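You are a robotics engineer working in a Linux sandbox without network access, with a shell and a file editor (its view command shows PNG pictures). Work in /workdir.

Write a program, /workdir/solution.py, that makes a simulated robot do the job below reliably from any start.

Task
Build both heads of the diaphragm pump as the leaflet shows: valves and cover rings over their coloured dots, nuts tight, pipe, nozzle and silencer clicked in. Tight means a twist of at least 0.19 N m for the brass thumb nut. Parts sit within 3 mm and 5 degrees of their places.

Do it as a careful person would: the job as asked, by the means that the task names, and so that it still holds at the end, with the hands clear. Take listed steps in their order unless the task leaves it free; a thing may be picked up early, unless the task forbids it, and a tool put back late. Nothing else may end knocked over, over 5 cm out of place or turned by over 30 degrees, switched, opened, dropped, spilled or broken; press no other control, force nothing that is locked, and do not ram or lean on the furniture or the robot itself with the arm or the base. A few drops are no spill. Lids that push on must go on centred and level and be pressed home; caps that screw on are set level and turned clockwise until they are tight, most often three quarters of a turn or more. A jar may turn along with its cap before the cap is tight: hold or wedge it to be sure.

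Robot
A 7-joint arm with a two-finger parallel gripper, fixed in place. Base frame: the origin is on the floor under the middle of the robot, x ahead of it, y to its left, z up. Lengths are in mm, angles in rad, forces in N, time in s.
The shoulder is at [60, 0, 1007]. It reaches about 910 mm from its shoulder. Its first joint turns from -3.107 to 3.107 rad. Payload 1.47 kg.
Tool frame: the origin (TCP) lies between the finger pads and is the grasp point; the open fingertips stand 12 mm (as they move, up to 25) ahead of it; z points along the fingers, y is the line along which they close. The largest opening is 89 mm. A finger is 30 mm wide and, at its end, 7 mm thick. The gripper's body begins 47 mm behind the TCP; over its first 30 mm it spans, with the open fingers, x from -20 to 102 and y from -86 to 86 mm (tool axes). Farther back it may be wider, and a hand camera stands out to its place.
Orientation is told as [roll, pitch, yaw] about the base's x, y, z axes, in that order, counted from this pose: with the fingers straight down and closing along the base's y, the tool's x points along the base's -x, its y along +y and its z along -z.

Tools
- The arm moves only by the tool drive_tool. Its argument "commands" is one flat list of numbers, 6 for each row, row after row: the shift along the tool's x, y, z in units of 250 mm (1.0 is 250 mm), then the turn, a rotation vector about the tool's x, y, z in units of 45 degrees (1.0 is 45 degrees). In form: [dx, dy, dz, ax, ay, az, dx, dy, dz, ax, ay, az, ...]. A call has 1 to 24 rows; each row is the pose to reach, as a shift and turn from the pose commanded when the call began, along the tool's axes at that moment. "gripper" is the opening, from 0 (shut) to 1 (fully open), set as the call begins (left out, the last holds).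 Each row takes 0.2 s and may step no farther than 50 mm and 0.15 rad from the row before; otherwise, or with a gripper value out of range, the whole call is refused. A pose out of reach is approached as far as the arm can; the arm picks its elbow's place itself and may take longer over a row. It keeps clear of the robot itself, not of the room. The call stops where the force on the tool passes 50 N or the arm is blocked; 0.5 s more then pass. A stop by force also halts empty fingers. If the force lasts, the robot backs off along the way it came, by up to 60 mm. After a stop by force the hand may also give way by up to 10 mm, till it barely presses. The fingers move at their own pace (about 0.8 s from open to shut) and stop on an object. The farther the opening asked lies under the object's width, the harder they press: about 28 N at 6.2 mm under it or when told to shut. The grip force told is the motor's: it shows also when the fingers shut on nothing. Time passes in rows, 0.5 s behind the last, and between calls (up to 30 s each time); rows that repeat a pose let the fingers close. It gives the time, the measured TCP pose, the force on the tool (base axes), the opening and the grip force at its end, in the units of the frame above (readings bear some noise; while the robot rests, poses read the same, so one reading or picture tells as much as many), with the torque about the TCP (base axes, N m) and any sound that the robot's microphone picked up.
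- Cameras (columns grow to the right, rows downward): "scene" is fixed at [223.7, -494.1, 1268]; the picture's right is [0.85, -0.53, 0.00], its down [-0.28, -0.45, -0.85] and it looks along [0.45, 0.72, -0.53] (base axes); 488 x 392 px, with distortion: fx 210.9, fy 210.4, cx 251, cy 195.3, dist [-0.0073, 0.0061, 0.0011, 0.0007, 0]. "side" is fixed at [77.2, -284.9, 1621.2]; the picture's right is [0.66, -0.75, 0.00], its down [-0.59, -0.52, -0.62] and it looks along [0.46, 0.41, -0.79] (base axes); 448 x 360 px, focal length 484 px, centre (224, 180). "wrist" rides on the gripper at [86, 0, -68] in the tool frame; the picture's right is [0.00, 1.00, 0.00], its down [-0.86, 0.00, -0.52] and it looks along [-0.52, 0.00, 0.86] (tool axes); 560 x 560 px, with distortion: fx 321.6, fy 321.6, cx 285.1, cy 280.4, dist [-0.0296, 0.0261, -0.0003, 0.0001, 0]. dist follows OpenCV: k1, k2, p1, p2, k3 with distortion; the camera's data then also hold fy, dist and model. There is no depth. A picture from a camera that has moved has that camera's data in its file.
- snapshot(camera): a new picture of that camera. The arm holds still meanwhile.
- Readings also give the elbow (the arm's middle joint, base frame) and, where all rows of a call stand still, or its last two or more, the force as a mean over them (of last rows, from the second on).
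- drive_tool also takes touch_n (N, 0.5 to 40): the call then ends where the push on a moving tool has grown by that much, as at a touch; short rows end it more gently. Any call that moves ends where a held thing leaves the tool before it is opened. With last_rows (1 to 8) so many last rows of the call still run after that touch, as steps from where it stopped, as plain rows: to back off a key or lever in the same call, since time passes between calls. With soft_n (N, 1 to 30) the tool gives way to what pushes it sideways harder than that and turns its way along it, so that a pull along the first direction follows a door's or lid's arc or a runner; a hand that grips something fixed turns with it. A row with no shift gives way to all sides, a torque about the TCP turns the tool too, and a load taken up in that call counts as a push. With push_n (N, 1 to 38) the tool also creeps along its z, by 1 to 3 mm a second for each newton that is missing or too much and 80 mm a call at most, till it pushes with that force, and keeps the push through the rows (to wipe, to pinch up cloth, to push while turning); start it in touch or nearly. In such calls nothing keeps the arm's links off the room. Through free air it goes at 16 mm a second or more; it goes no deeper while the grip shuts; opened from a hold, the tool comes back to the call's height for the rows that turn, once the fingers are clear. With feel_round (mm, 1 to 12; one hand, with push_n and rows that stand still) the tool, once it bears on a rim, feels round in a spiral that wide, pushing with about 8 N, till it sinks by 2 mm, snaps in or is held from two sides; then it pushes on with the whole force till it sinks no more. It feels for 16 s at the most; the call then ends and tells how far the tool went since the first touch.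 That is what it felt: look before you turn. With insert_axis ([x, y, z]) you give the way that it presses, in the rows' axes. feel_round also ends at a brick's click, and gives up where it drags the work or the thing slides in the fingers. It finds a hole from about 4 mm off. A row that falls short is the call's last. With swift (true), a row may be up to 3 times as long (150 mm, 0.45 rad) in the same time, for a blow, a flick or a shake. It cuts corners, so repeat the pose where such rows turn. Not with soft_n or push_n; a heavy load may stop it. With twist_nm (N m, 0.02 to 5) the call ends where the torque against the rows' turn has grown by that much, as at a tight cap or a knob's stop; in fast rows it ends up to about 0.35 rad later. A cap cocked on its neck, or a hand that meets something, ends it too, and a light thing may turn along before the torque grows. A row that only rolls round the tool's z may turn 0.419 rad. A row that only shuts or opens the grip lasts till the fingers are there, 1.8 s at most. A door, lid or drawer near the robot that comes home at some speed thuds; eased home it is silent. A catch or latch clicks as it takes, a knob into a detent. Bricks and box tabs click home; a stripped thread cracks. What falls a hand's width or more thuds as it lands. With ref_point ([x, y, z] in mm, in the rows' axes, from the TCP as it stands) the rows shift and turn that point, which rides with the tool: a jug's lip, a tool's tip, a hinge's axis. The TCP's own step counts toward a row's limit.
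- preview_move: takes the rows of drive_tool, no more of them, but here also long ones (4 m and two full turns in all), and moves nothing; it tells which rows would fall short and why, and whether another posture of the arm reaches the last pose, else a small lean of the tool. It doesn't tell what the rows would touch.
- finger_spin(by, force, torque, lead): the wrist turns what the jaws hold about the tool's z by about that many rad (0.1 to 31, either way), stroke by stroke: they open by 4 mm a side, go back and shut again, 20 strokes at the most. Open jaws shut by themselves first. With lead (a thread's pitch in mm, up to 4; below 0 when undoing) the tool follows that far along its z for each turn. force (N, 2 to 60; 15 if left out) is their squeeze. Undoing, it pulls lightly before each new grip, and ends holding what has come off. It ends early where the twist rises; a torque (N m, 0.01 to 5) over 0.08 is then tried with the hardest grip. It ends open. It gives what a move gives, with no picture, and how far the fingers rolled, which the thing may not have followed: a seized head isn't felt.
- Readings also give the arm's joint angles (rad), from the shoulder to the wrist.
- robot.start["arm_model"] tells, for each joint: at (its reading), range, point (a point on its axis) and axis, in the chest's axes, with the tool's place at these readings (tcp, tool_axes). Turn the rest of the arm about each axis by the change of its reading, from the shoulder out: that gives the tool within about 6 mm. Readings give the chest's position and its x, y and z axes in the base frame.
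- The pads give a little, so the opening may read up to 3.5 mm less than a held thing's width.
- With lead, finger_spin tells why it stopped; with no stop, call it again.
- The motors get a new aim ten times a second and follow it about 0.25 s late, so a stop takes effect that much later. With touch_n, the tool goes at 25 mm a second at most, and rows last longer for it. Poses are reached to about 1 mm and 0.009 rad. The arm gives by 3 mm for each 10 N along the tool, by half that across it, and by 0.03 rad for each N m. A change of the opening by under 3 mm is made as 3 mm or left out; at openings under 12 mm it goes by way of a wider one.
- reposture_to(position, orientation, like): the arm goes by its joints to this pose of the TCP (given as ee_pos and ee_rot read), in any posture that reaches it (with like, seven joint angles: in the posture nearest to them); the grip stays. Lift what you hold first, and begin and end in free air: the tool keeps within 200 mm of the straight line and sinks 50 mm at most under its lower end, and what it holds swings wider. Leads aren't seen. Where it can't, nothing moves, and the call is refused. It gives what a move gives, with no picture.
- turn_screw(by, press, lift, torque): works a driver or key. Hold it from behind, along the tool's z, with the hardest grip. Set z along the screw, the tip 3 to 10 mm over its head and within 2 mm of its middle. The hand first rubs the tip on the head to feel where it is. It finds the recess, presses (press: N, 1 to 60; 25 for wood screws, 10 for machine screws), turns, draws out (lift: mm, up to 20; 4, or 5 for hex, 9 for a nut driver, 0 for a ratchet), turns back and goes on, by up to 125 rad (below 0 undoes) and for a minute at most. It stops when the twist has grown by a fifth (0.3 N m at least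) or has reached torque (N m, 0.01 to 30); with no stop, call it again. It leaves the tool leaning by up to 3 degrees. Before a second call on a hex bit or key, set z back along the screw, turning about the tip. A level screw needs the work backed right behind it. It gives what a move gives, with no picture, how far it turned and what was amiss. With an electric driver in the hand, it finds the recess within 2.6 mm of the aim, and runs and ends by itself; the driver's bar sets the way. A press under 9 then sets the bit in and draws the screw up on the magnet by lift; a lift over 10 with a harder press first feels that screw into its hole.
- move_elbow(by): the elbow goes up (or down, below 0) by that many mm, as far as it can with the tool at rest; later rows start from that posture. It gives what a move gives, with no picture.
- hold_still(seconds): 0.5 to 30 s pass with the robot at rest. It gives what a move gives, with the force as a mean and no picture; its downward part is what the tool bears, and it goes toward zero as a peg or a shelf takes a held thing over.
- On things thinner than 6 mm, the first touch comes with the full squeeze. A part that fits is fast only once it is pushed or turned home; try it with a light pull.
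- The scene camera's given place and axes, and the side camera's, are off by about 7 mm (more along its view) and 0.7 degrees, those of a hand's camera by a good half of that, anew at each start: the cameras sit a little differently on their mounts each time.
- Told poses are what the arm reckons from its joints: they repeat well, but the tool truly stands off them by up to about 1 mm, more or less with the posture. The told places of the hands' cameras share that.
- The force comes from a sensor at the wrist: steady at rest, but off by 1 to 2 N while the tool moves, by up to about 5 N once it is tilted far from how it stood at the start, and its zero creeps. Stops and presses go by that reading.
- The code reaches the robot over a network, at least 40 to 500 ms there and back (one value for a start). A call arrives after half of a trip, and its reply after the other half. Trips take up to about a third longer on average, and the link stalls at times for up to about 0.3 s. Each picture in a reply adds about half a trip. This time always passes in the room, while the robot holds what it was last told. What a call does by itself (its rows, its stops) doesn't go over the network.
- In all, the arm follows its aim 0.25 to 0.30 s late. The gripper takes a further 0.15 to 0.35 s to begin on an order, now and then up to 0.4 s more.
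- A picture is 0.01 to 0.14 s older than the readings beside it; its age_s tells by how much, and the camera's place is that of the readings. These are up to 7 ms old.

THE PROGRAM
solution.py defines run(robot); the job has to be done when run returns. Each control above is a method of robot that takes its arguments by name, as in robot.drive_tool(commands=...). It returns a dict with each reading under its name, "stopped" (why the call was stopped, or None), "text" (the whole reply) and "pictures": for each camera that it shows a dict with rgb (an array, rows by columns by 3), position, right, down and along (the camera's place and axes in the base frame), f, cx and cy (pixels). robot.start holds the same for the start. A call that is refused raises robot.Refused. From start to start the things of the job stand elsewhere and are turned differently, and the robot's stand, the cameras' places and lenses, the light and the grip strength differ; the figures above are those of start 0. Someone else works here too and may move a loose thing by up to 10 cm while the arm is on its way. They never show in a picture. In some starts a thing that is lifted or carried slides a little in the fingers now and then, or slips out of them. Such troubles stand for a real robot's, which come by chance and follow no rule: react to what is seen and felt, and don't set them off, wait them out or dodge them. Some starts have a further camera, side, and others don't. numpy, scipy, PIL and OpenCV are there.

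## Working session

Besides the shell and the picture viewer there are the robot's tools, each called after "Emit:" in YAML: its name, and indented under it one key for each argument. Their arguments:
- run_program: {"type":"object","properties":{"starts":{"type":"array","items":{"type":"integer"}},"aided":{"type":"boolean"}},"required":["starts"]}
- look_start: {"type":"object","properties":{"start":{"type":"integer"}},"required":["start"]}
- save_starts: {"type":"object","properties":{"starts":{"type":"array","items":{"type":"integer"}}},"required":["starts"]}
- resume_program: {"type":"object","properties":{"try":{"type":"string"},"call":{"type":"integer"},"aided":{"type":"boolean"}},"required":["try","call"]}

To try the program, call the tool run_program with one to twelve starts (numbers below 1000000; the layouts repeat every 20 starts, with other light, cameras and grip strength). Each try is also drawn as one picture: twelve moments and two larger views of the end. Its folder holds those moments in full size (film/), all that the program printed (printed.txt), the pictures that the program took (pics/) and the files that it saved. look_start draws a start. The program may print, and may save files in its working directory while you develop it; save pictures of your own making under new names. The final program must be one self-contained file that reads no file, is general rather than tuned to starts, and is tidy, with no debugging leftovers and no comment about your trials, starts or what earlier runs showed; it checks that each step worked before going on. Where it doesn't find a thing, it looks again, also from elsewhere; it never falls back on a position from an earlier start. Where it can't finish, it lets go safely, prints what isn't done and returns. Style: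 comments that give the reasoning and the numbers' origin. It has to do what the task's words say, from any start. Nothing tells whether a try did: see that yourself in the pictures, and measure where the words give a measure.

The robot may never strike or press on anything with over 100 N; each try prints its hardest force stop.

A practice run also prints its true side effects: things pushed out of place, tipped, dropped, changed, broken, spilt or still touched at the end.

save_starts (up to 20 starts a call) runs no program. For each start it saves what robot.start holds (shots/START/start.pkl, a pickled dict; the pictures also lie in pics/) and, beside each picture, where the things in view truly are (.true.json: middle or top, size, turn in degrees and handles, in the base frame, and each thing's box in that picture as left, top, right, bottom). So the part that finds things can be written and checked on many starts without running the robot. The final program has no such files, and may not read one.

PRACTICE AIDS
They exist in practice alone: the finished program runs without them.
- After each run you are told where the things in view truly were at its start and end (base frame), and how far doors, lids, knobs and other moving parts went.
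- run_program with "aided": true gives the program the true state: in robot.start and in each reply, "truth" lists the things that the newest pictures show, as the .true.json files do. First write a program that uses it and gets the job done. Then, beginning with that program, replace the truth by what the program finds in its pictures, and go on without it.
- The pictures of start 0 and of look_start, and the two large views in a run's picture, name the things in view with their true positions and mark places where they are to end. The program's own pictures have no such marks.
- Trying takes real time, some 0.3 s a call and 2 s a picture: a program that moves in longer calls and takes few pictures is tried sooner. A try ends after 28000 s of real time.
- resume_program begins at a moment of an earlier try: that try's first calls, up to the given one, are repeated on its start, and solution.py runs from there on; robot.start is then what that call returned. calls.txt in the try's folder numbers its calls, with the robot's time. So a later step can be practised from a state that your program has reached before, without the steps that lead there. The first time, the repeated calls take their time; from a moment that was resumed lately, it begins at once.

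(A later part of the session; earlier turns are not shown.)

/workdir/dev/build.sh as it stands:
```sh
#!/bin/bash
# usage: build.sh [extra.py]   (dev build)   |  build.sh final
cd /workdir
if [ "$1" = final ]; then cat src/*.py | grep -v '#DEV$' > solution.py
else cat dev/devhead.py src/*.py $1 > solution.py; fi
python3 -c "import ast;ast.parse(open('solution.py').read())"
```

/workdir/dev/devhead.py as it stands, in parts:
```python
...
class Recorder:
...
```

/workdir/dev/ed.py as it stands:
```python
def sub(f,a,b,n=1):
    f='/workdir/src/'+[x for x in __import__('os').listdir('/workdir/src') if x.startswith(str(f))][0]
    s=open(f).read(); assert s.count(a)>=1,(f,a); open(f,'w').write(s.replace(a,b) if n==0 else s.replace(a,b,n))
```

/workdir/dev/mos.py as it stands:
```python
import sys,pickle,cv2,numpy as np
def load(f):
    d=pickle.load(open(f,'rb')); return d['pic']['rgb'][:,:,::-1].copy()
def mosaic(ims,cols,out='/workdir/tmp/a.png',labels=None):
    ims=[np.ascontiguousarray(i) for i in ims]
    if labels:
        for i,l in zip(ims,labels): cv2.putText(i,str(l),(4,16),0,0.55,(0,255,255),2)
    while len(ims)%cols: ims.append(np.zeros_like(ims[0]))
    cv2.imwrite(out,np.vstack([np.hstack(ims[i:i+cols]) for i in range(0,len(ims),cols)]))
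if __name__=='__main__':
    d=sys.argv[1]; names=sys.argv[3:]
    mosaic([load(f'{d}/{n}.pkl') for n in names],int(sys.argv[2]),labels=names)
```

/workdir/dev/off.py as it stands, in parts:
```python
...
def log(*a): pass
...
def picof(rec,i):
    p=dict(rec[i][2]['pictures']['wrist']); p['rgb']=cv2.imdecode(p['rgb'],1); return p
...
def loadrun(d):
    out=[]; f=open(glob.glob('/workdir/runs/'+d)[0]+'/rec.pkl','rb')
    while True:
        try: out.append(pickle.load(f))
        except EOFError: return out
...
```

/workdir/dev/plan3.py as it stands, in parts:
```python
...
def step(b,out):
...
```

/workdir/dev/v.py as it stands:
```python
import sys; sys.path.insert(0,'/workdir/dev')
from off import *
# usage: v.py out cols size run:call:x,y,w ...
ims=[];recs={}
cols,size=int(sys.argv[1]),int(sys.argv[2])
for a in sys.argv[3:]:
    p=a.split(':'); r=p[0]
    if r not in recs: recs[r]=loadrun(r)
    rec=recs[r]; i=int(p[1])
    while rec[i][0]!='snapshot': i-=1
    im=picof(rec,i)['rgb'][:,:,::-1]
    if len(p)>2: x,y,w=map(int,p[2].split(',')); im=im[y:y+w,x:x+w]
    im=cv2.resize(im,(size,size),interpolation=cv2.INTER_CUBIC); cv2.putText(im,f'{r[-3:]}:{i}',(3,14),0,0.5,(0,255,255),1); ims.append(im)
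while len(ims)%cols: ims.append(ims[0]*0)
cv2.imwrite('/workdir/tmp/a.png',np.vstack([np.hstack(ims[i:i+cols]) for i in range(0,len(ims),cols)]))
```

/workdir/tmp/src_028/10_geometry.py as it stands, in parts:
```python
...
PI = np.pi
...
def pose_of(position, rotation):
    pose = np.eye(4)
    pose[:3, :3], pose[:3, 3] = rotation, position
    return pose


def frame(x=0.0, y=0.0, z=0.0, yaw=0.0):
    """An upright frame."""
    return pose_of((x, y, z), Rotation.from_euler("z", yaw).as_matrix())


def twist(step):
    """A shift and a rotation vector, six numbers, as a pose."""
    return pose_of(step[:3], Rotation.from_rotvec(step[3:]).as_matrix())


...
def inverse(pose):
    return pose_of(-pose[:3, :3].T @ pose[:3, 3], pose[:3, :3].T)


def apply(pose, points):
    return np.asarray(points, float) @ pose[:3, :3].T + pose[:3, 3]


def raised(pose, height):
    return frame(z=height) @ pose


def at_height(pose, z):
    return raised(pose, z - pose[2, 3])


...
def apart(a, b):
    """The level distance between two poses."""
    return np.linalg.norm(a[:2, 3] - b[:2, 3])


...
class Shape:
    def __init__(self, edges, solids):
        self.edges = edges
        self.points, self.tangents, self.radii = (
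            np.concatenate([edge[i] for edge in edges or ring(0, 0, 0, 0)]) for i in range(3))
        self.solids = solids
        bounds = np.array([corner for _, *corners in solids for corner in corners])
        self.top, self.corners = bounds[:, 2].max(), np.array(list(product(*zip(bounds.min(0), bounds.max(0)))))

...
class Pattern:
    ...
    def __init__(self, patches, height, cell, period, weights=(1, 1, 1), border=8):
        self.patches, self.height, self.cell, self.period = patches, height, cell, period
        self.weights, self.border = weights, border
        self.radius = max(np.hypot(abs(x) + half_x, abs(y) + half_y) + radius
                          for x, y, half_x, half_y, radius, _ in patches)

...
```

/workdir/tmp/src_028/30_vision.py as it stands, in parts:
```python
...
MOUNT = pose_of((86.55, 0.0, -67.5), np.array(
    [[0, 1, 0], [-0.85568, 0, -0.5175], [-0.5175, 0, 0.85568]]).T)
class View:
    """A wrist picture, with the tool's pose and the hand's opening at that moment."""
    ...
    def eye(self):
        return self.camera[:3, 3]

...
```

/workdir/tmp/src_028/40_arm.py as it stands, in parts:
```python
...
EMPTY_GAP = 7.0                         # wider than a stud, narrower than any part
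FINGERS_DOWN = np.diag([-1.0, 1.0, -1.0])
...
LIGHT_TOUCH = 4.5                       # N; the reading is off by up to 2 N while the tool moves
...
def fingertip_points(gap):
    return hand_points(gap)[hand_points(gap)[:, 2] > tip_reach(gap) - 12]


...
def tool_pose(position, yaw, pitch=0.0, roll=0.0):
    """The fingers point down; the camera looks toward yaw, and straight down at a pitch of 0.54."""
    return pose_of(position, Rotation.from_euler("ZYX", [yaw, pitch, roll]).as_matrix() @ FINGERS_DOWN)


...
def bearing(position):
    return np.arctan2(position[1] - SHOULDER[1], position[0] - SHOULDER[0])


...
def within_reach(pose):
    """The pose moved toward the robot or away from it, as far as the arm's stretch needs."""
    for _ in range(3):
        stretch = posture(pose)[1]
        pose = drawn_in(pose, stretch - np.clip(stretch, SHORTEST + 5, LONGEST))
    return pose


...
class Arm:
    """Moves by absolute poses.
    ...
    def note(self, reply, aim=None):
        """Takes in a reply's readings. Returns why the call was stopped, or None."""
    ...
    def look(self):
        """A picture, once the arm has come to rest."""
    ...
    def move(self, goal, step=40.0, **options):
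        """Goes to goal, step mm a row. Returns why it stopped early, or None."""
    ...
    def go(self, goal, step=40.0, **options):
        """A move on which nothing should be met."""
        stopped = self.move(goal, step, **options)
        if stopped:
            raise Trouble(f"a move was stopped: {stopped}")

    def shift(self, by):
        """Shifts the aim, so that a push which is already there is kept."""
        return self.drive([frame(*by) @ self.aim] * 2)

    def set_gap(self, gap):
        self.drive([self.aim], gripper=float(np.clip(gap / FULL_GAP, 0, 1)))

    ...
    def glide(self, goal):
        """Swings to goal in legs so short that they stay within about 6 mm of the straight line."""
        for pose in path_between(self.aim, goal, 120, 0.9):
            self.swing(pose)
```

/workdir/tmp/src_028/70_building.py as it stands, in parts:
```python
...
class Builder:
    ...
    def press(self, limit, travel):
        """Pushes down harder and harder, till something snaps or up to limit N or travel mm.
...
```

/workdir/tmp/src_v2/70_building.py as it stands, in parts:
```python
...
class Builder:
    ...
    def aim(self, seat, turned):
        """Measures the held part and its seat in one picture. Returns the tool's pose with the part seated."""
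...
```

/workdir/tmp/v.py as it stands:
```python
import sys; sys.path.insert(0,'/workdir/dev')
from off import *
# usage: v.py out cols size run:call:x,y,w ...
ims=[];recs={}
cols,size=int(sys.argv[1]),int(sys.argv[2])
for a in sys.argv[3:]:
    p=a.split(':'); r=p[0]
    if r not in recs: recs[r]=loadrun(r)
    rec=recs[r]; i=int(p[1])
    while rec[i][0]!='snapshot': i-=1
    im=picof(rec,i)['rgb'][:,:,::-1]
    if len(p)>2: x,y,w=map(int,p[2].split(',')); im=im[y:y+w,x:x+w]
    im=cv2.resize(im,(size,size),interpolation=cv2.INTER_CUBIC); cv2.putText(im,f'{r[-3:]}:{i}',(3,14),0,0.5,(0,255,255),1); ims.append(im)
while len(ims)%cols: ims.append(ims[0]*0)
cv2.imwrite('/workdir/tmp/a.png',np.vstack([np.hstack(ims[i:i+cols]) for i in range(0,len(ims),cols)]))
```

```bash
cd /workdir && python3 dev/sum.py '028_start212' | cut -c1-220 | tail -22; sed -n 1040,1062p runs/028_start212/log.txt | cut -c1-200;  sed -n 1088,1105p runs/028_start212/log.txt | cut -c1-200; python3 dev/v.py 3 420 028_start212:915 028_start212:935 028_start212:937 028_start212:946:140,200,280 028_start212:935:140,200,280 028_start212:1130:140,200,280; grep -h "tipped?" runs/02[678]_*/log.txt | awk '{d=$(NF-1)-$NF; if (d>0.04) print}' | cut -c1-120
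```

```text
[208] red valve  s0.9 z+1.1 h(-0.0,-0.0,-0.0°,0.9) e(-0.1,0.0,8.4) FELT(-0.7,-0.1,1.4) =0.9/0.9
[247] red valve  s0.0
   [257] TROUBLE the red valve is no longer where it was seen
[326] red valve  s0.9 z+1.0 h(-0.0,0.1,-0.0°,0.9) e(-0.1,-0.1,7.9) FELT(-1.9,-0.4,0.2) =0.7/0.8
[361] ASIDE green valve  s0.8 z+0.5 h(0.0,0.0,0.0°,0.8)
[390] green valve  s0.9 z+1.2 h(-0.0,-0.0,-0.0°,0.9) e(0.2,-0.1,5.4) l1.1 =0.4/0.8
[431] green valve  s0.9 z-0.1 h(-0.0,0.1,0.0°,0.9) e(0.1,0.1,7.0) l-0.3 =0.1/0.7
[475] silver cover  s0.8 z+0.4 h(-0.0,-0.0,0.1°,0.8) e(-0.3,0.4,33.9) l0.8 =-0.1/0.9
[515] ASIDE blue cover  s0.8 z+0.6 h(0.0,0.1,-0.0°,0.8)
[539] blue cover  s0.9 z+0.5 h(-0.0,-0.1,0.1°,0.8) e(0.4,0.1,34.0) l-0.6 =-0.1/0.9
[578] thumb nut  s0.9 z+0.3 h(-0.0,0.0,0.0°,0.7) e(0.1,-0.3,6.0) =5.8/1.0 spin873 spin870 spin869T =-0.2/1.0
[626] ASIDE thumb nut  s0.8 z+0.2 h(-0.0,0.8,0.0°,0.6)
[674] thumb nut  s0.8 z+0.4 h(-0.0,0.0,0.0°,0.8) e(-0.1,-0.0,5.8) l5.8 =6.3/0.9 spin875 spin872 spin872T =0.3/0.9
[723] thumb nut  s0.9 z+0.0
   [739] TROUBLE the part slipped out of the fingers
[810] thumb nut  s0.8 z-0.2 h(-0.0,0.0,-0.0°,0.8) e(-0.3,-0.2,5.2) =6.4/0.9 spin876 spin873 spin873T =-0.3/0.9
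[858] thumb nut  s0.9 z-0.3 h(-0.0,0.1,0.0°,0.7) e(0.3,0.0,8.6) l5.2 =5.8/0.8 spin873 spin872 spin871T =-0.0/0.8
[909] pipe  s0.8 z+1.0 h(-0.1,-2.2,-0.0°,0.5)
   [936] TROUBLE a move was stopped: stopped in row 6: the force on the tool changed by as much as was asked; the comma h(-0.0,-0.5,-0.0°,0.6)
[1013] pipe  s0.8 z-0.0 h(0.1,-0.1,0.0°,0.7) e(0.2,-0.0,8.1) l0.8 p(-0.3,16N) =2.9/0.8 pSNAP(-2.0,33N) =2.2/0.8
[1098] nozzle  s1.0 z-0.2 h(-0.0,0.1,-0.0°,0.7) e(0.1,-0.6,9.8) l8.9 pSNAP(-11.6,24N) =-0.3/0.9
[1167] silencer  s0.9 z-0.0 h(-0.0,-0.0,0.0°,0.7) e(0.3,-0.3,8.1) l1.3 p(-0.2,16N) =0.8/0.7 pSNAP(-1.6,17N) =-0.4/0.8
[898]    drive 1 {'gripper': 0.34831460674157305} [675.04  72.33 876.29] [ 0.   0.  -0.1] [ 0.1  0.3 -0.1] 30.4 [-0.02  1.48  0.06] 
[899]    drive 5 {} [674.94  72.33 916.59] [-0.1   0.    0.25] [-0.1  0.3 -0.4] 30.4 [-0.02  1.42  0.06] 
[901]     offset [ 0.15 -1.23  1.03  1.31  0.06  0.68]
[901] pump [ 0.11 -0.01 -0.07  0.   -0.    0.03] 0.92 1026
[901] guide [ 0.09  0.23  0.   -0.    0.   -0.07] 0.954 94
[901] SEATED thumb nut [-0.55 -0.23] 5.847 0.826 133
[902]    drive 11 {'touch_n': 4.5} [674.94  72.23 876.69] [0.29 0.13 0.14] [ 0.   0.1 -0.2] 30.4 [-0.02  1.48  0.06] 
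[903] spin [674.34  71.93 873.19] [-0.31 -0.17 -3.36] [-0.03, -0.01, 0.01] fingers rolled: 18.675 | strokes: 7
[904] spin [675.14  72.13 871.79] [ 0.49  0.03 -4.76] [-0.08, 0.01, 0.02] fingers rolled: 15.708 | strokes: 6
[905] spin [674.94  71.93 870.59] [ 0.29 -0.17 -5.96] [-0.03, -0.02, 0.01] fingers rolled: 3.211 | strokes: 4 | stopped: the twist at the wrist rose to the torque asked for
[906]    drive 6 {} [674.94  72.13 916.39] [0.   0.2  0.05] [ 0.   0.1 -0.2] 37.4 [0.   1.44 0.3 ] 
[907]    swing [674.85  72.63 915.99] [-0.2   0.3  -0.35] 37.4 [-0.02  0.    0.04 -0.   -0.03  0.    0.02] 2121.2 
[909]     offset [ 0.02 -1.11  1.    1.12  0.77  0.73]
[909] pump [ 0.    0.16 -0.12  0.    0.   -0.03] 0.903 1033
[909] guide [ 0.1   0.25 -0.   -0.    0.   -0.05] 0.948 97
[909] SEATED thumb nut [-0.49 -0.34] -0.022 0.798 127
[909] PART pipe [  0.    0.  118.2] 0.065 2122.4
[910]    drive 1 {'gripper': 0.2696629213483146} [674.95  72.33 916.39] [-0.1  -0.    0.05] [ 0.1  0.3 -0.2] 23.8 [0.04 1.42 0.08] 
[911]    swing [628.94 164.13 907.79] [-0.01  0.39  0.18] 23.8 [-0.01  0.    0.01 -0.01 -0.01  0.    0.01] 2125.8 
[912]    swing [583.64 254.73 898.99] [ 0.77 -0.42  0.11] 23.8 [-0.02  0.01  0.02 -0.01 -0.01  0.01  0.01] 2128.0 
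[913]    drive 5 {'touch_n': 6.0} [582.94 255.43 826.29] [0.07 0.28 0.1 ] [0.  0.3 0.1] 23.8 [ 0.03  1.73 -0.8 ] 
[915]     offset [ 0.04 -1.26  0.89  0.54 -0.94 -0.29]
[915] seen pipe [ 0.83  0.55  0.   -0.   -0.    0.14] 0.77 232 grip [0. 0. 0.] 24
[936] TROUBLE a move was stopped: stopped in row 6: the force on the tool changed by as much as was asked; the commanded pose now lies on the row's line, as far along as the tool got
[939]    drive 2 {} [629.14  25.73 918.38] [0.  0.3 0. ] [-0.1  0.1 -1.2] 12.1 [-0.03  1.69 -1.33] 
[940]    drive 2 {} [629.44  24.93 932.98] [ 0.3 -0.5 -0.4] [ 0.   0.1 -1.2] 12.1 [-0.03  1.67 -1.33] 
[941]    swing [544.04 -37.28 933.98] [-0.32 -0.04  0.6 ] 12.1 [ 0.06 -0.   -0.05  0.01  0.   -0.01 -0.  ] 2167.8 
[942]    swing [ 459.24 -100.28  933.18] [-0.34 -0.37 -0.2 ] 12.1 [ 0.02  0.   -0.02  0.   -0.    0.    0.01] 2169.4 
[943]    drive 8 {'touch_n': 6.0} [459.64 -99.88 793.38] [ 0.06  0.03 -0.23] [ 0.   0.1 -0.9] 12.1 [-0.02  2.46  0.06] 
[945]     offset [ 0.29 -1.25  1.17  0.35 -0.27  0.29]
[945]   tipped? [-0.01  0.03  0.49 -0.03 -4.51  0.1 ] 0.549 0.55
[945] in hand [-0.04  0.05 -0.48] [ 0.01 -0.    0.05] 0.55 158
[946]    drive 20 {'touch_n': 4.5} [460.24 -99.88 785.68] [ 0.6  -0.01 10.55] [-0.5  0.4  0.6] 12.1 [-0.02  2.46  0.06] stopped in row 12: TOUCH
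[946] put down [ 0.65 -0.16  7.55] [-0.5  0.4  0.6]
[947]    drive 1 {'gripper': 0.20224719101123595} [458.94 -99.68 785.68] [-1.3  0.2  0. ] [ 0.2  0.1 -0.3] 17.6 [-0.02  2.46  0.05] 
[948]    drive 6 {} [458.94 -99.98 832.18] [-1.3 -0.1 -0.7] [ 0.1  0.  -0.2] 17.6 [-0.02  2.44  0.06] 
[949]    drive 4 {} [ 459.54 -100.08  899.28] [-0.7  -0.2   0.49] [ 0.   0.2 -0.4] 17.6 [-0.02  2.37  0.06] 
[950]    swing [ 460.35 -100.18  994.08] [ 0.45 -0.2   0.55] 17.6 [ 0.03 -0.   -0.03  0.   -0.01 -0.    0.01] 2186.7 
[951]    swing [ 459.75 -100.28 1087.78] [ 0.2  -0.2  -0.49] 17.6 [ 0.03 -0.   -0.03  0.01 -0.01 -0.    0.01] 2187.9 
[952]    drive 1 {'gripper': 0.0} [ 459.85 -100.28 1088.08] [ 0.3  -0.2  -0.19] [ 0.1  0.2 -0.3] 0.0 [-0.03  1.93  0.06] 
[953]    swing [ 210.45  361.12 1088.38] [-0.55 -0.2   0.11] 0.0 [-0.07  0.    0.06  0.    0.01 -0.01 -0.01] 2192.2 
[157]   tipped? [-0.02  0.03 -0.06 -0.   -0.32 -0.05] 0.748 0.704
[421]   tipped? [-0.01 -0.02 -0.17  0.    1.2   0.02] 0.74 0.695
[797]   tipped? [ 0.   -0.01 -0.06  0.01  1.25  0.02] 0.812 0.714
[190]   tipped? [-0.01  0.01 -0.08  0.01 -0.2  -0.02] 0.799 0.748
[756]   tipped? [ 0.01 -0.    0.26 -0.    0.45  0.  ] 0.819 0.763
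[109]   tipped? [ 0.   -0.02 -0.36 -0.   -0.95 -0.  ] 0.684 0.643
[181]   tipped? [-0.02 -0.01  0.11 -0.   -0.26 -0.02] 0.813 0.757
[215]   tipped? [-0.01 -0.02 -0.1   0.01 -0.17 -0.02] 0.786 0.728
[731]   tipped? [ 0.01  0.04  0.17 -0.02  1.53  0.06] 0.695 0.645
[155]   tipped? [ 0.    0.02  1.81  0.03 -0.25 -0.07] 0.823 0.781
[689]   tipped? [-0.    0.02 -2.95  0.    1.16 -0.09] 0.85 0.773
[947]   tipped? [ 0.01  0.04  0.02 -0.    0.85  0.01] 0.727 0.67
[1197]   tipped? [ 0.   -0.02 -2.89  0.    0.65  0.  ] 0.892 0.77
[509]   tipped? [-0.01 -0.01 -3.12 -0.   -0.65  0.  ] 0.761 0.708
[778]   tipped? [ 0.    0.02 -0.1   0.   -0.47  0.  ] 0.745 0.659
[312]   tipped? [-0.01  0.02 -2.98 -0.    0.74  0.  ] 0.892 0.851
[348]   tipped? [-0.01  0.04 -0.04  0.    1.1  -0.02] 0.754 0.668
[476]   tipped? [-0.06  0.   -2.8  -0.04  0.4  -0.04] 0.842 0.799
[707]   tipped? [-0.   -0.   -0.35 -0.02  1.18 -0.01] 0.821 0.78
[234]   tipped? [-0.01 -0.03 -2.92 -0.01  0.19  0.04] 0.812 0.766
[777]   tipped? [-0.03 -0.   -2.98  0.    1.49  0.01] 0.81 0.743
[858]   tipped? [ 0.    0.01 -0.05 -0.01 -0.35 -0.  ] 0.865 0.803
[124]   tipped? [-0.01 -0.01 -0.25  0.   -1.1   0.  ] 0.674 0.599
[202]   tipped? [-0.03 -0.03 -2.63  0.01  0.37 -0.07] 0.762 0.712
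[779]   tipped? [-0.01  0.03 -0.21  0.03  0.84 -0.06] 0.838 0.795
[558]   tipped? [-0.01  0.03 -0.19 -0.01  1.15  0.  ] 0.706 0.646
[778]   tipped? [-0.    0.08 -0.16  0.    1.97  0.  ] 0.679 0.598
[937]   tipped? [-0.    0.03 -0.09  0.02 -0.61  0.  ] 0.804 0.748
[115]   tipped? [-0.   -0.01 -0.39 -0.   -1.06 -0.  ] 0.691 0.648
[707]   tipped? [-0.05 -0.07 -0.64  0.01  1.01  0.  ] 0.64 0.564
[1164]   tipped? [-0.05 -0.01  0.06 -0.01  0.1  -0.04] 0.799 0.752
[1716]   tipped? [-0.04 -0.01 -2.98 -0.    1.56  0.  ] 0.796 0.746
[548]   tipped? [-0.01  0.06 -0.05  0.    1.07  0.  ] 0.631 0.574
[687]   tipped? [-0.02  0.   -3.25  0.04  1.45 -0.18] 0.753 0.681
[89]   tipped? [ 0.   -0.   -3.28  0.01 -1.09 -0.  ] 0.711 0.636
[167]   tipped? [ 0.02  0.    0.18 -0.01  0.25  0.02] 0.895 0.847
[794]   tipped? [ 0.02  0.01  1.46  0.01  2.69 -0.03] 0.651 0.528
[186]   tipped? [-0.01  0.02 -0.17  0.01 -0.57  0.  ] 0.764 0.723
[740]   tipped? [-0.01 -0.04  0.01 -0.02 -0.2  -0.15] 0.72 0.676
[896]   tipped? [-0.    0.01 -0.14 -0.   -1.46 -0.  ] 0.826 0.75
[1062]   tipped? [-0.01 -0.01 -3.17  0.01  3.39 -0.  ] 0.838 0.737
[192]   tipped? [-0.04  0.    0.01 -0.01 -0.21 -0.02] 0.949 0.902
[1192]   tipped? [-0.06  0.02 -3.2  -0.04  1.63  0.01] 0.865 0.789
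[232]   tipped? [-0.02  0.01 -2.99  0.01  1.16 -0.  ] 0.824 0.761
[584]   tipped? [-0.    0.03 -2.87 -0.    1.37 -0.  ] 0.804 0.743
[797]   tipped? [-0.01  0.02 -3.42 -0.02  3.31  0.14] 0.71 0.568
[124]   tipped? [-0.01 -0.01  0.11  0.    0.3  -0.  ] 0.711 0.668
[261]   tipped? [-0.03 -0.    0.04 -0.   -1.33  0.  ] 0.938 0.891
[735]   tipped? [-0.01  0.01  0.24  0.    3.21  0.  ] 0.653 0.54
[782]   tipped? [-0.01  0.06  0.04 -0.    1.84 -0.  ] 0.684 0.628
[961]   tipped? [ 0.   -0.03 -0.25 -0.01 -1.04 -0.  ] 0.648 0.573
[792]   tipped? [-0.    0.04  0.48 -0.04  3.65 -0.01] 0.737 0.69
[554]   tipped? [-0.01 -0.03 -2.53 -0.   -6.4   0.01] 0.657 0.54
[755]   tipped? [ 0.01 -0.02 -0.33  0.02  1.21 -0.01] 0.764 0.717
[836]   tipped? [ 0.   -0.02 -0.13 -0.01 -0.54 -0.  ] 0.859 0.818
[79]   tipped? [-0.01 -0.03 -2.62  0.    2.24 -0.  ] 0.731 0.62
[651]   tipped? [-0.02 -0.03 -3.23 -0.01  3.    0.  ] 0.655 0.491
[700]   tipped? [-0.01  0.02 -3.08  0.01 -1.42 -0.  ] 0.822 0.743
[789]   tipped? [-0.01 -0.   -0.23  0.   -0.81 -0.  ] 0.825 0.763
[906]   tipped? [ 0.01 -0.02  0.43 -0.02  0.92  0.  ] 0.637 0.595
[181]   tipped? [-0.02  0.    0.06 -0.01 -0.31 -0.01] 0.821 0.758
[920]   tipped? [ 0.    0.03 -0.03 -0.02 -0.05  0.  ] 0.86 0.775
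[225]   tipped? [-0.03 -0.    0.06 -0.   -0.32  0.  ] 0.831 0.786
[732]   tipped? [-0.01  0.01 -3.03  0.    1.09 -0.02] 0.824 0.775
[190]   tipped? [-0.04  0.04  0.06 -0.01 -0.63 -0.07] 0.651 0.602
[480]   tipped? [-0.01 -0.04 -0.72 -0.   -3.48 -0.  ] 0.711 0.664
[573]   tipped? [-0.01 -0.02 -0.22 -0.01 -1.33 -0.  ] 0.821 0.738
[613]   tipped? [-0.01  0.02 -0.07  0.    2.61 -0.01] 0.732 0.647
[184]   tipped? [ 0.02  0.01  0.01 -0.02 -0.55 -0.05] 0.763 0.71
[374]   tipped? [-0.01 -0.01 -0.18  0.    1.05  0.01] 0.745 0.687
[537]   tipped? [-0.01  0.   -0.11  0.    1.71  0.  ] 0.873 0.829
[927]   tipped? [ 0.01  0.03  0.4  -0.01  1.23 -0.  ] 0.89 0.748
[154]   tipped? [-0.    0.03 -0.11  0.02 -3.37 -0.04] 0.605 0.443
[688]   tipped? [-0.    0.02 -2.98  0.03  1.15 -0.  ] 0.735 0.682
[160]   tipped? [-0.03  0.03 -0.03  0.02 -0.51 -0.06] 0.814 0.749
[612]   tipped? [-0.01  0.01  0.05 -0.    1.32  0.  ] 0.742 0.696
[671]   tipped? [-0.01  0.01 -2.33  0.    3.36 -0.  ] 0.724 0.625
[935]   tipped? [-0.05  0.18  0.25 -0.11 -5.47  0.63] 0.574 0.522
[1040]   tipped? [ 0.01  0.01 -0.6   0.02  1.57  0.09] 0.784 0.694
[536]   tipped? [0.   0.01 0.   0.   1.   0.  ] 0.635 0.585
[615]   tipped? [-0.01 -0.01  0.17 -0.    2.98  0.  ] 0.728 0.658
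[704]   tipped? [-0.02 -0.04 -0.62  0.02  2.16  0.02] 0.73 0.629
[208]   tipped? [-0.02  0.03 -3.16  0.   -0.51  0.  ] 0.75 0.694
[326]   tipped? [-0.01  0.03  0.07  0.02 -0.27  0.02] 0.807 0.762
```

View /workdir/tmp/a.png

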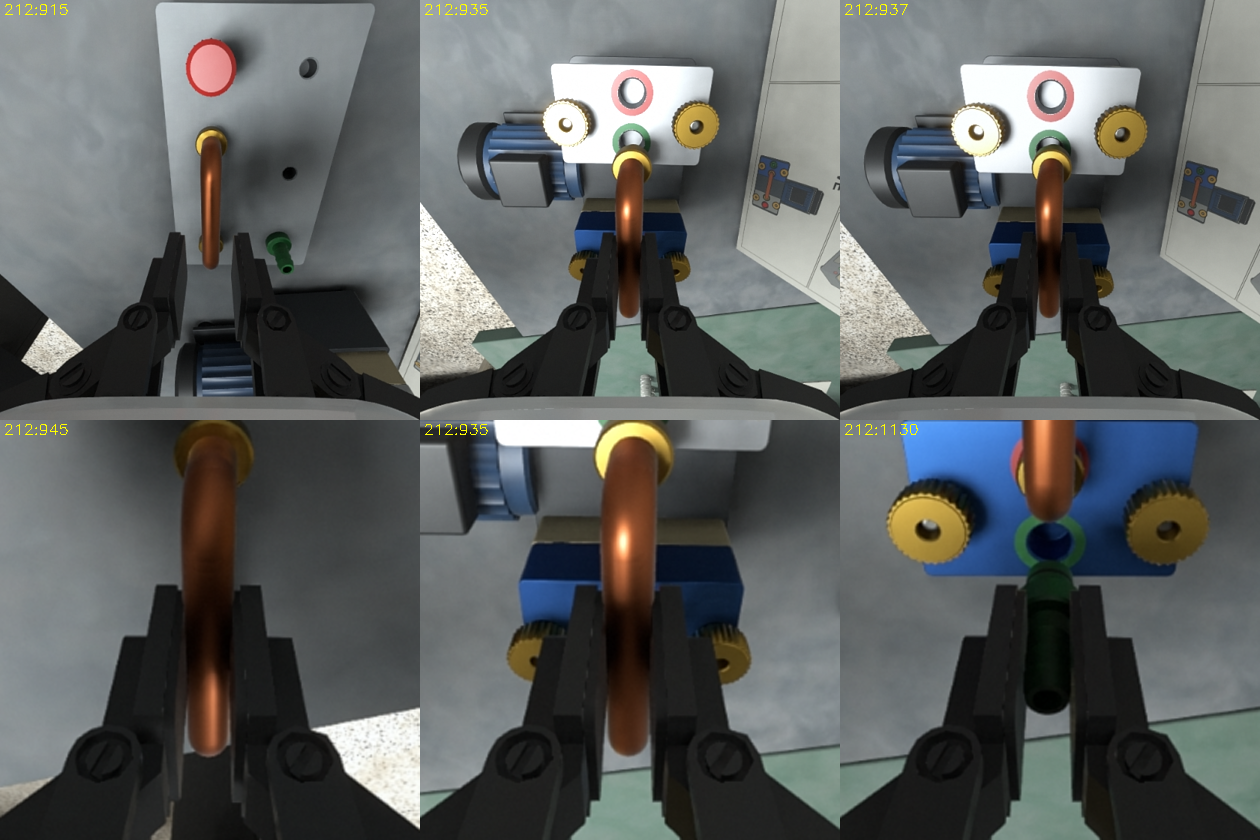

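```bash
cd /workdir && python3 - <<'EOF'
import sys; sys.path.insert(0,'/workdir/dev')
from off import *
import collections
# grip force while holding
for run in ('028_start209','028_start212','028_start203','027_start181'):
    rec=loadrun(run)
    print(run,[(i,r[2]['grasp_force'],r[2]['finger_gap']) for i,r in enumerate(rec) if r[0]=='hold_still' and r[1]['seconds']==1.5])
    print(np.percentile([r[2]['grasp_force'] for i,r in enumerate(rec) if r[0]=='hold_still' and r[2]['grasp_force']>1 and r[2]['finger_gap']>7],[0,5,50,100]))
EOF
sed -n 655,672p runs/028_start218/log.txt | cut -c1-200; grep -h -B1 "] spin" runs/028_*/log.txt | grep drive | sed 's/.*\] \[\(.*\)\] \[.*\] [0-9.]* \[.*/\1/' | awk '{d=sqrt($1*$1+$2*$2); print d, $3}' | sort -n | tail -8
```

```text
028_start209 [(815, 0.3, 23.2)]
[27.1  27.39 27.9  28.3 ]
028_start212 [(741, 22.7, 0.0), (938, 27.9, 12.1)]
[27.5 27.6 27.8 29. ]
028_start203 [(530, 22.7, 0.0)]
[27.3  27.39 27.8  28.5 ]
027_start181 [(158, 22.8, 0.0), (1338, 23.2, 0.0)]
[27.2 27.4 27.9 28.6]
[554]    drive 11 {'touch_n': 4.5} [598.61 316.5  873.38] [ 0.05 -0.03  2.25] [-0.3  0.8 -3. ] 56.0 [ 0.02  1.67 -0.27] stopped in row 11: TOUCH
[554] entered [ 0.05 -0.03 36.05] [-0.2  0.   0. ]
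[555]    drive 3 {'push_n': 8, 'feel_round': 3, 'insert_axis': [-0.15057958765915044, 0.0032405594598815743, 0.9885925786464249]} [597.61 316.1  835.58] [ -1.   -0.4 -37.8] [ 3.1 -2.   5.1] 56.4 [ 0.0
[555] felt [-0.95 -0.43 -1.75] [ 3.2 -2.8  8.1]
[556]    drive 2 {} [597.51 316.   835.48] [-0.53  0.28 -2.29] [4.3 1.5 2.3] 56.4 [ 0.02  1.72 -0.22] 
[557]    drive 2 {} [597.61 316.1  835.48] [-1.03  0.28 -3.72] [ 4.1  1.5 -0.1] 56.4 [ 0.02  1.71 -0.22] 
[558]    drive 2 {} [597.61 316.1  835.48] [-1.59  0.19 -4.5 ] [ 4.7  0.6 -1.6] 56.4 [ 0.02  1.71 -0.22] 
[559]    drive 2 {} [597.61 316.1  835.48] [-2.24  0.22 -4.88] [ 3.1  0.6 -0.5] 56.4 [ 0.02  1.71 -0.22] 
[560]    drive 1 {'gripper': 0.6966292134831461} [596.61 316.5  834.58] [-3.24  0.62 -5.78] [0.  1.3 0.5] 62.0 [ 0.02  1.71 -0.21] 
[561]    drive 7 {} [597.61 316.8  889.48] [-2.24  0.92 -5.4 ] [-0.2  0.9  0.2] 62.0 [ 0.03  1.66 -0.2 ] 
[563]     offset [-0.05  0.82  0.88  1.37 -1.9   0.06]
[563] pump [ 0.    0.    0.34  0.    0.   -0.04] 0.669 636
[563] guide [-0.25  0.09 -0.    0.   -0.    0.11] 0.965 85
[563] SEATED blue cover [ 0.02 -0.69] -0.015 0.963 298
[563] PUSH silver cover [776.49 211.48 747.93] [776.49 221.48 747.93] [150.     0.   -18.91]
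[564]    drive 2 {} [597.01 316.4  885.28] [-2.84  0.52 -5.52] [-0.2  1.2  0.3] 62.0 [ 0.03  1.66 -0.2 ] 
[565]    drive 1 {'gripper': 0.0} [597.11 316.4  885.28] [-2.74  0.52 -5.52] [-0.3  1.   0.4] 0.0 [ 0.03  1.66 -0.2 ] 
[566]    swing [687.11 264.29 892.58] [-1.06  0.61 -0.09] 0.0 [ 0.   -0.    0.    0.01  0.   -0.01 -0.  ] 1009.9 
0.631585 0.59
0.652534 -0.09
0.662193 -0.11
0.726911 0.05
0.755844 -0.29
0.89202 0.01
0.909065 -0.65
0.938616 -0.15
```

```bash
cd /workdir && cat > tmp/e2.py <<'EOF'
import sys; sys.path.insert(0,'dev')
from ed import sub
sub(30,'''# The wrist camera's told place and axes in the tool frame, from comparing
# told camera poses with told tool poses.
''','''# The wrist camera's usual place and axes in the tool frame, from comparing
# told camera poses with told tool poses.
''')
sub(30,'def __init__(self, picture, gap, correction):','def __init__(self, picture, gap, correction, mount=MOUNT):')
sub(30,'self.tool = self.told @ inverse(MOUNT)','self.tool = self.told @ inverse(mount)')
sub(40,'''        # The tool's reading stands a steady millimetre or so off the pose that
        # the pictures tell; the first pictures measure that offset.
        self.offsets, self.offset = [], np.zeros(6)
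''','''        self.mount, self.offset = MOUNT, np.zeros(6)
        self.sightings = []     # for each picture: the tool's pose as it was read, and the camera's
''')
sub(40,'''        turn = Rotation.from_rotvec(self.offset[3:]) * Rotation.from_euler("xyz", reply["ee_rot"])
        self.pose = pose_of(np.array(reply["ee_pos"]) + self.offset[:3], turn.as_matrix() @ FINGERS_DOWN)
''','''        self.reading = tool_pose(reply["ee_pos"], *reply["ee_rot"][::-1])
        self.pose = frame(*self.offset[:3]) @ self.reading @ twist([0, 0, 0, *self.offset[3:]])
''')
sub(40,'''        view = View(self.robot.snapshot(camera="wrist")["pictures"]["wrist"], self.gap, self.correction)
        read = Rotation.from_euler("xyz", self.reply["ee_rot"]).as_matrix() @ FINGERS_DOWN
        self.offsets.append(np.r_[view.tool[:3, 3] - self.reply["ee_pos"],
                                  Rotation.from_matrix(view.tool[:3, :3] @ read.T).as_rotvec()])
        log("    offset", self.offsets[-1] * [1, 1, 1, 1000, 1000, 1000])  #DEV
        self.pose = view.tool
        return view
''','''        view = View(self.robot.snapshot(camera="wrist")["pictures"]["wrist"], self.gap, self.correction, self.mount)
        self.sightings.append((self.reading, view.told))
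        log("    offset", (view.tool - self.pose)[:3, 3], (view.tool - self.aim)[:3, 3], self.offset[:3], (self.mount - MOUNT)[:3, 3])  #DEV
        self.pose = view.tool
        # A call that pushes by itself leaves the commanded pose some mm from the aim.
        if np.linalg.norm(self.position - self.aim[:3, 3]) > 1.3:
            self.aim = self.pose
        return view

    def reconcile(self):
        """Makes the tool's reading and the pictures tell the same pose.

        The reading is off by a steady millimetre or so in the base frame, and the camera's
        mount by up to 4 mm in the tool frame. As the hand turns, the two can be told apart.
        """
        pairs = [(reading, told @ inverse(MOUNT)) for reading, told in self.sightings]
        # Both errors are expected to be some ten times a reading's noise.
        slopes = np.vstack([np.c_[np.eye(3), reading[:3, :3]] for reading, _ in pairs] + [0.1 * np.eye(6)])
        misses = np.concatenate([(seen - reading)[:3, 3] for reading, seen in pairs] + [np.zeros(6)])
        errors = np.linalg.lstsq(slopes, misses, rcond=None)[0]
        turns = Rotation.from_matrix([(inverse(reading) @ seen)[:3, :3] for reading, seen in pairs])
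        self.mount, self.offset = frame(*errors[3:]) @ MOUNT, np.r_[errors[:3], turns.as_rotvec().mean(axis=0)]
''')
sub(40,'''        self.offset = np.mean(self.offsets, axis=0) if self.offsets else self.offset
        read = pose_of(goal[:3, 3] - self.offset[:3], Rotation.from_rotvec(-self.offset[3:]).as_matrix() @ goal[:3, :3])
''','''        if self.sightings:
            self.reconcile()
        read = frame(*-self.offset[:3]) @ goal @ twist([0, 0, 0, *-self.offset[3:]])
''')
sub(70,'''        if arm.gap > EMPTY_GAP:
            arm.holds = True
''','''        # A stop by force halts empty fingers where they are, and then they don't press.
        if arm.gap > EMPTY_GAP and arm.reply["grasp_force"] > 5:
            arm.holds = True
''')
EOF
cat > dev/offs2.py <<'EOF'
import sys; sys.path.insert(0,'/workdir/dev')
from off import *
# is the rotation offset steady in the base frame or in the tool frame?
for d in sorted(glob.glob('/workdir/runs/'+sys.argv[1])):
    rec=loadrun(os.path.basename(d)); W=[];V=[];A=[]
    for i,r in enumerate(rec):
        if r[0]=='snapshot' and rec[i-1][0]=='hold_still':
            p=r[2]['pictures']['wrist']; q=rec[i-1][2]
            told=pose_of(p['position'],Rotation.from_matrix(np.column_stack([p['right'],p['down'],p['along']])).as_matrix())
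            T=told@inverse(MOUNT); R=Rotation.from_euler('xyz',q['ee_rot']).as_matrix()@FINGERS_DOWN
            W.append(Rotation.from_matrix(R.T@T[:3,:3]).as_rotvec()); V.append(Rotation.from_matrix(T[:3,:3]@R.T).as_rotvec())
    print(os.path.basename(d),'tool',1000*np.mean(W,0),1000*np.std(W,0),'base',1000*np.mean(V,0),1000*np.std(V,0))
EOF
python3 dev/offs2.py '028_*'
```

```text
028_start200 tool [-0.17  0.28 -0.49] [0.59 0.56 0.55] base [-0.19 -0.23  0.5 ] [0.58 0.56 0.58]
028_start201 tool [-0.52  0.    1.6 ] [0.77 0.76 0.67] base [-0.53  0.37 -1.65] [0.71 0.55 0.69]
028_start202 tool [ 0.77 -0.56  0.14] [1.31 1.19 0.66] base [ 1.16  1.37 -0.05] [0.62 0.71 0.64]
028_start203 tool [0.64 0.95 0.4 ] [0.84 0.83 0.64] base [ 1.26 -0.62 -0.32] [0.64 0.6  0.65]
028_start204 tool [ 0.7  -0.36 -1.14] [0.9  0.89 0.71] base [0.6  0.99 1.16] [0.64 0.64 0.72]
028_start205 tool [ 0.4  -0.69 -0.15] [0.98 0.9  0.68] base [0.05 1.27 0.17] [0.69 0.6  0.64]
028_start206 tool [-0.23  0.47 -0.63] [0.73 0.68 0.66] base [-0.44 -0.23  0.63] [0.72 0.7  0.68]
028_start207 tool [-0.35  0.73  0.78] [0.77 0.71 0.61] base [-0.19 -0.86 -0.85] [0.64 0.65 0.63]
028_start209 tool [-0.05  0.2   0.08] [0.81 0.67 0.64] base [-0.32  0.14 -0.13] [0.71 0.7  0.66]
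028_start212 tool [0.65 0.45 0.16] [0.88 0.75 0.6 ] base [ 0.97 -0.19 -0.07] [0.71 0.68 0.62]
028_start214 tool [0.62 1.04 2.03] [0.9  0.99 0.63] base [ 0.95 -1.22 -2.02] [0.66 0.65 0.64]
028_start218 tool [0.27 0.62 0.71] [0.84 0.89 0.65] base [ 0.92 -0.47 -0.67] [0.69 0.67 0.68]
```

```bash
cd /workdir && python3 - <<'EOF'
s=open('tmp/e2.py').read()
s=s.replace('''        self.pose = frame(*self.offset[:3]) @ self.reading @ twist([0, 0, 0, *self.offset[3:]])
''','''        self.pose = nudged(self.reading, self.offset)
''')
s=s.replace('''[(inverse(reading) @ seen)[:3, :3] for reading, seen in pairs]''','''[seen[:3, :3] @ reading[:3, :3].T for reading, seen in pairs]''')
s=s.replace('''        read = frame(*-self.offset[:3]) @ goal @ twist([0, 0, 0, *-self.offset[3:]])
''','''        read = nudged(goal, -self.offset)
''')
s+='''
sub(10,\'\'\'def tilted(about_x''' + """''','''def nudged(pose, step):
    \"\"\"The pose shifted, and turned about its own origin, by a twist along the base's axes.\"\"\"
    return pose_of(pose[:3, 3] + step[:3], twist(step)[:3, :3] @ pose[:3, :3])


def tilted(about_x''')
"""
open('tmp/e2.py','w').write(s)
EOF
python3 tmp/e2.py && sed -n '/^class Arm/,/def drive/p' src/40_arm.py && cat > dev/offs3.py <<'EOF'
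import sys; sys.path.insert(0,'/workdir/dev')
from off import *
for run in ('028_start207','027_start196','028_start202','028_start214'):
    rec=loadrun(run); R=type('R',(),{'start':rec[0][2]})(); a=Arm(R); n=0
    for i,r in enumerate(rec):
        if r[0]=='snapshot' and rec[i-1][0]=='hold_still':
            a.note(rec[i-1][2]); v=View(picof(rec,i),0,np.eye(4),a.mount); e=(v.tool-a.pose)[:3,3]; a.sightings.append((a.reading,v.told)); a.reconcile(); n+=1
            if n in (1,2,4,8,13,14,15,20,60): print(run,n,e,a.offset*[1,1,1,1e3,1e3,1e3],(a.mount-MOUNT)[:3,3])
EOF
python3 dev/offs3.py
```

```text
class Arm:
    """Moves by absolute poses.

    Rows count from the commanded pose, which is kept as aim: the arm lands
    within 0.3 mm of it at random, so correcting by the readings would only add noise.
    """

    def __init__(self, robot):
        self.robot = robot
        self.correction = np.eye(4)
        self.holds = False      # whether a part should be in the fingers
        self.snaps = 0          # how many push fits have been heard to snap
        self.mount, self.offset = MOUNT, np.zeros(6)
        self.sightings = []     # for each picture: the tool's pose as it was read, and the camera's
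        self.note(robot.start)

    def note(self, reply, aim=None):
        """Takes in a reply's readings. Returns why the call was stopped, or None."""
        self.reply = reply
        self.gap = reply["finger_gap"]
        self.force = np.array(reply["contact_force"], float)
        self.snaps += "snap" in str(reply.get("heard"))
        self.reading = tool_pose(reply["ee_pos"], *reply["ee_rot"][::-1])
        self.pose = nudged(self.reading, self.offset)
        self.aim = self.pose if aim is None or reply.get("stopped") else aim
        if self.holds and (self.gap < EMPTY_GAP or "left the tool" in (reply.get("stopped") or "")):
            self.holds = False
            raise Trouble("the part slipped out of the fingers")
        return reply.get("stopped")

    @property
    def position(self):
        return self.pose[:3, 3]

    def look(self):
        """A picture, once the arm has come to rest."""
        self.note(self.robot.hold_still(seconds=0.5), self.aim)
        view = View(self.robot.snapshot(camera="wrist")["pictures"]["wrist"], self.gap, self.correction, self.mount)
        self.sightings.append((self.reading, view.told))
        log("    offset", (view.tool - self.pose)[:3, 3], (view.tool - self.aim)[:3, 3], self.offset[:3], (self.mount - MOUNT)[:3, 3])  #DEV
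        self.pose = view.tool
        # A call that pushes by itself leaves the commanded pose some mm from the aim.
        if np.linalg.norm(self.position - self.aim[:3, 3]) > 1.3:
            self.aim = self.pose
        return view

    def reconcile(self):
        """Makes the tool's reading and the pictures tell the same pose.

        The reading is off by a steady millimetre or so in the base frame, and the camera's
        mount by up to 4 mm in the tool frame. As the hand turns, the two can be told apart.
        """
        pairs = [(reading, told @ inverse(MOUNT)) for reading, told in self.sightings]
        # Both errors are expected to be some ten times a reading's noise.
        slopes = np.vstack([np.c_[np.eye(3), reading[:3, :3]] for reading, _ in pairs] + [0.1 * np.eye(6)])
        misses = np.concatenate([(seen - reading)[:3, 3] for reading, seen in pairs] + [np.zeros(6)])
        errors = np.linalg.lstsq(slopes, misses, rcond=None)[0]
        turns = Rotation.from_matrix([seen[:3, :3] @ reading[:3, :3].T for reading, seen in pairs])
        self.mount, self.offset = frame(*errors[3:]) @ MOUNT, np.r_[errors[:3], turns.as_rotvec().mean(axis=0)]

    def drive(self, poses, **options):
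028_start207 1 [3.11 0.1  1.05] [ 1.55  0.05  0.52 -0.33 -1.83  0.18] [ 1.56 -0.39  0.31]
028_start207 2 [-0.45 -0.55 -0.18] [ 0.63  0.37  0.47 -0.63 -0.91 -0.42] [ 2.36 -0.26  0.84]
028_start207 4 [ 0.05 -0.31  0.03] [ 0.55  0.41  0.42 -0.12 -0.6  -0.66] [ 2.41 -0.23  0.95]
028_start207 8 [ 0.3   0.1  -0.07] [ 0.6   0.54  0.37 -0.11 -0.93 -0.72] [ 2.38 -0.11  0.93]
028_start207 13 [ 0.12  0.03 -0.18] [ 0.49  0.53  0.56 -0.29 -0.76 -0.76] [ 2.36 -0.12  1.13]
028_start207 14 [ 0.26 -0.13  0.19] [ 0.51  0.53  0.49 -0.29 -0.74 -0.71] [ 2.4  -0.11  1.05]
028_start207 15 [-0.17  0.17  0.06] [ 0.5   0.54  0.53 -0.28 -0.74 -0.78] [ 2.37 -0.12  1.09]
028_start207 20 [ 0.14  0.05 -0.23] [ 0.51  0.56  0.48 -0.44 -0.77 -0.8 ] [ 2.39 -0.14  1.07]
028_start207 60 [0.02 0.02 0.02] [ 0.52  0.59  0.59 -0.22 -1.01 -0.84] [ 2.3  -0.12  1.16]
027_start196 1 [0.66 0.27 0.93] [0.33 0.13 0.46 0.42 0.01 1.49] [ 0.49 -0.2  -0.25]
027_start196 2 [-0.5  -0.82  0.04] [-0.95  0.37  0.48  0.02  0.23  1.12] [ 1.61 -0.21  0.42]
027_start196 4 [ 0.04  0.08 -0.07] [-0.84  0.46  0.42  0.76  0.43  1.21] [ 1.55 -0.08  0.44]
027_start196 8 [ 0.    0.17 -0.01] [-0.84  0.52  0.47  0.7   0.12  1.6 ] [ 1.57 -0.08  0.52]
027_start196 13 [0.02 0.04 0.09] [-0.8   0.62  0.48  0.78  0.33  1.58] [1.53 0.07 0.49]
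027_start196 14 [-0.15 -0.27  0.29] [-0.81  0.61  0.57  0.76  0.28  1.51] [1.49 0.08 0.56]
027_start196 15 [-0.   -0.11  0.06] [-0.81  0.6   0.58  0.76  0.24  1.44] [1.48 0.09 0.56]
027_start196 20 [ 0.11 -0.37 -0.04] [-0.81  0.59  0.58  0.72  0.32  1.38] [1.48 0.09 0.57]
027_start196 60 [ 0.1   0.03 -0.07] [-0.83  0.57  0.66  1.08  0.25  1.45] [1.49 0.11 0.67]
028_start202 1 [-0.95 -0.63  1.2 ] [-0.47 -0.31  0.6  -0.09  0.8  -1.62] [-0.03  0.41 -0.71]
028_start202 2 [ 0.34 -0.55 -0.1 ] [-1.01 -1.01  0.57  0.58  1.26 -1.42] [ 0.29 -0.38 -0.49]
028_start202 4 [0.07 0.11 0.1 ] [-0.65 -0.96  0.53  1.18  1.61 -0.74] [ 0.07 -0.15 -0.61]
028_start202 8 [ 0.03  0.17 -0.03] [-0.72 -0.93  0.54  1.47  1.33 -0.06] [ 0.13 -0.02 -0.55]
028_start202 13 [-0.25 -0.39  0.08] [-0.79 -0.96  1.    1.54  1.56 -0.25] [-0.04  0.01 -0.1 ]
028_start202 14 [0.41 0.16 0.24] [-0.75 -0.95  0.85  1.56  1.48 -0.2 ] [ 0.03  0.01 -0.27]
028_start202 15 [-0.13  0.14  0.07] [-0.76 -0.94  0.88  1.59  1.46 -0.15] [ 0.01  0.01 -0.24]
028_start202 20 [-0.01 -0.32  0.03] [-0.77 -0.96  0.93  1.43  1.53 -0.06] [ 0.    0.03 -0.22]
028_start202 60 [0.09 0.09 0.33] [-0.78 -0.95  0.89  1.29  1.22 -0.08] [ 0.02  0.01 -0.3 ]
028_start214 1 [-0.31  0.15  0.64] [-0.16  0.08  0.32  1.01 -1.4  -2.73] [ 0.02 -0.04 -0.36]
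028_start214 2 [-0.43 -0.2   0.07] [-0.62  0.53  0.34  1.12 -1.46 -2.19] [ 0.5   0.32 -0.1 ]
028_start214 4 [-0.5  -0.21 -0.07] [-0.73  0.04  0.4   1.28 -1.16 -1.8 ] [ 0.25 -0.12 -0.19]
028_start214 8 [-0.23 -0.43  0.18] [-0.73 -0.01  0.66  1.18 -1.31 -2.06] [-0.02 -0.13 -0.12]
028_start214 13 [0.21 0.07 0.24] [-0.78  0.03  0.24  1.17 -0.98 -2.1 ] [ 0.23 -0.11 -0.49]
028_start214 14 [-0.22  0.12  0.27] [-0.79  0.04  0.36  1.11 -0.9  -2.14] [ 0.18 -0.12 -0.41]
028_start214 15 [-0.02  0.11 -0.01] [-0.79  0.04  0.37  1.05 -0.86 -2.18] [ 0.17 -0.12 -0.4 ]
028_start214 20 [ 0.16 -0.02 -0.02] [-0.8   0.05  0.35  0.94 -0.92 -2.25] [ 0.18 -0.1  -0.4 ]
028_start214 60 [-0.08  0.19 -0.09] [-0.82  0.    0.66  0.9  -1.11 -2.05] [ 0.03 -0.21 -0.14]
```

```bash
cd /workdir && cat > dev/x_drag.py <<'EOF'


def truth_of(robot, name):
    t = robot.snapshot(camera="wrist")
    return [(x.get('name'), x.get('middle'), x.get('turn', x.get('turned'))) for x in t.get('truth', []) if name in str(x.get('name'))]


def drag(arm, robot, name, top, yaw, pitch, way, depth):
    tool = tool_pose((0, 0, 0), yaw, pitch)
    tips = apply(tool, fingertip_points(0))
    lowest = np.r_[tips[tips[:, 2] < tips[:, 2].min() + 1.5, :2].mean(axis=0), tips[:, 2].min()]
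    start = frame(*(np.array(top) - lowest)) @ tool
    arm.go(within_reach(at_height(arm.aim, 930)), 25)
    arm.set_gap(0)
    arm.glide(within_reach(at_height(start, 930)))
    arm.go(raised(start, 20), 15, touch_n=6)
    arm.look()
    print(name, 'before', truth_of(robot, name))
    free = arm.force
    arm.move(raised(start, -5), 1, touch_n=LIGHT_TOUCH)
    print(' touched', arm.position - start[:3, 3], arm.force - free)
    arm.shift((0, 0, -depth))
    print(' pressed', arm.position - start[:3, 3], arm.force - free)
    for _ in range(4):
        s = arm.move(frame(*np.array(way) / 4) @ arm.aim, 2, touch_n=15)
        print('  moved', arm.position - start[:3, 3], arm.force - free, s)
    arm.go(raised(arm.aim, 25), 5)
    print(name, 'after', truth_of(robot, name))


def run(robot):
    robot = Recorder(robot)
    arm = Arm(robot)
    drag(arm, robot, 'silver', (777, 292, 748), bearing((777, 292)) + PI + 0.5, 0.55, (36, -36, 0), 2)
    drag(arm, robot, 'nut', (408, 346, 735), bearing((408, 346)) + PI, 0.0, (0, -40, 0), 1)
    drag(arm, robot, 'nut', (292, 485, 735), bearing((292, 485)) + PI, 0.5, (40, 0, 0), 1)
EOF
dev/build.sh dev/x_drag.py; sed -n 560,566p runs/028_start218/calls.txt | cut -c1-150
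```

```text
560 974.8 s drive_tool
561 976.9 s drive_tool
562 978.1 s hold_still
563 978.2 s snapshot
564 1006.0 s drive_tool
565 1007.7 s drive_tool
566 1009.9 s reposture_to
```

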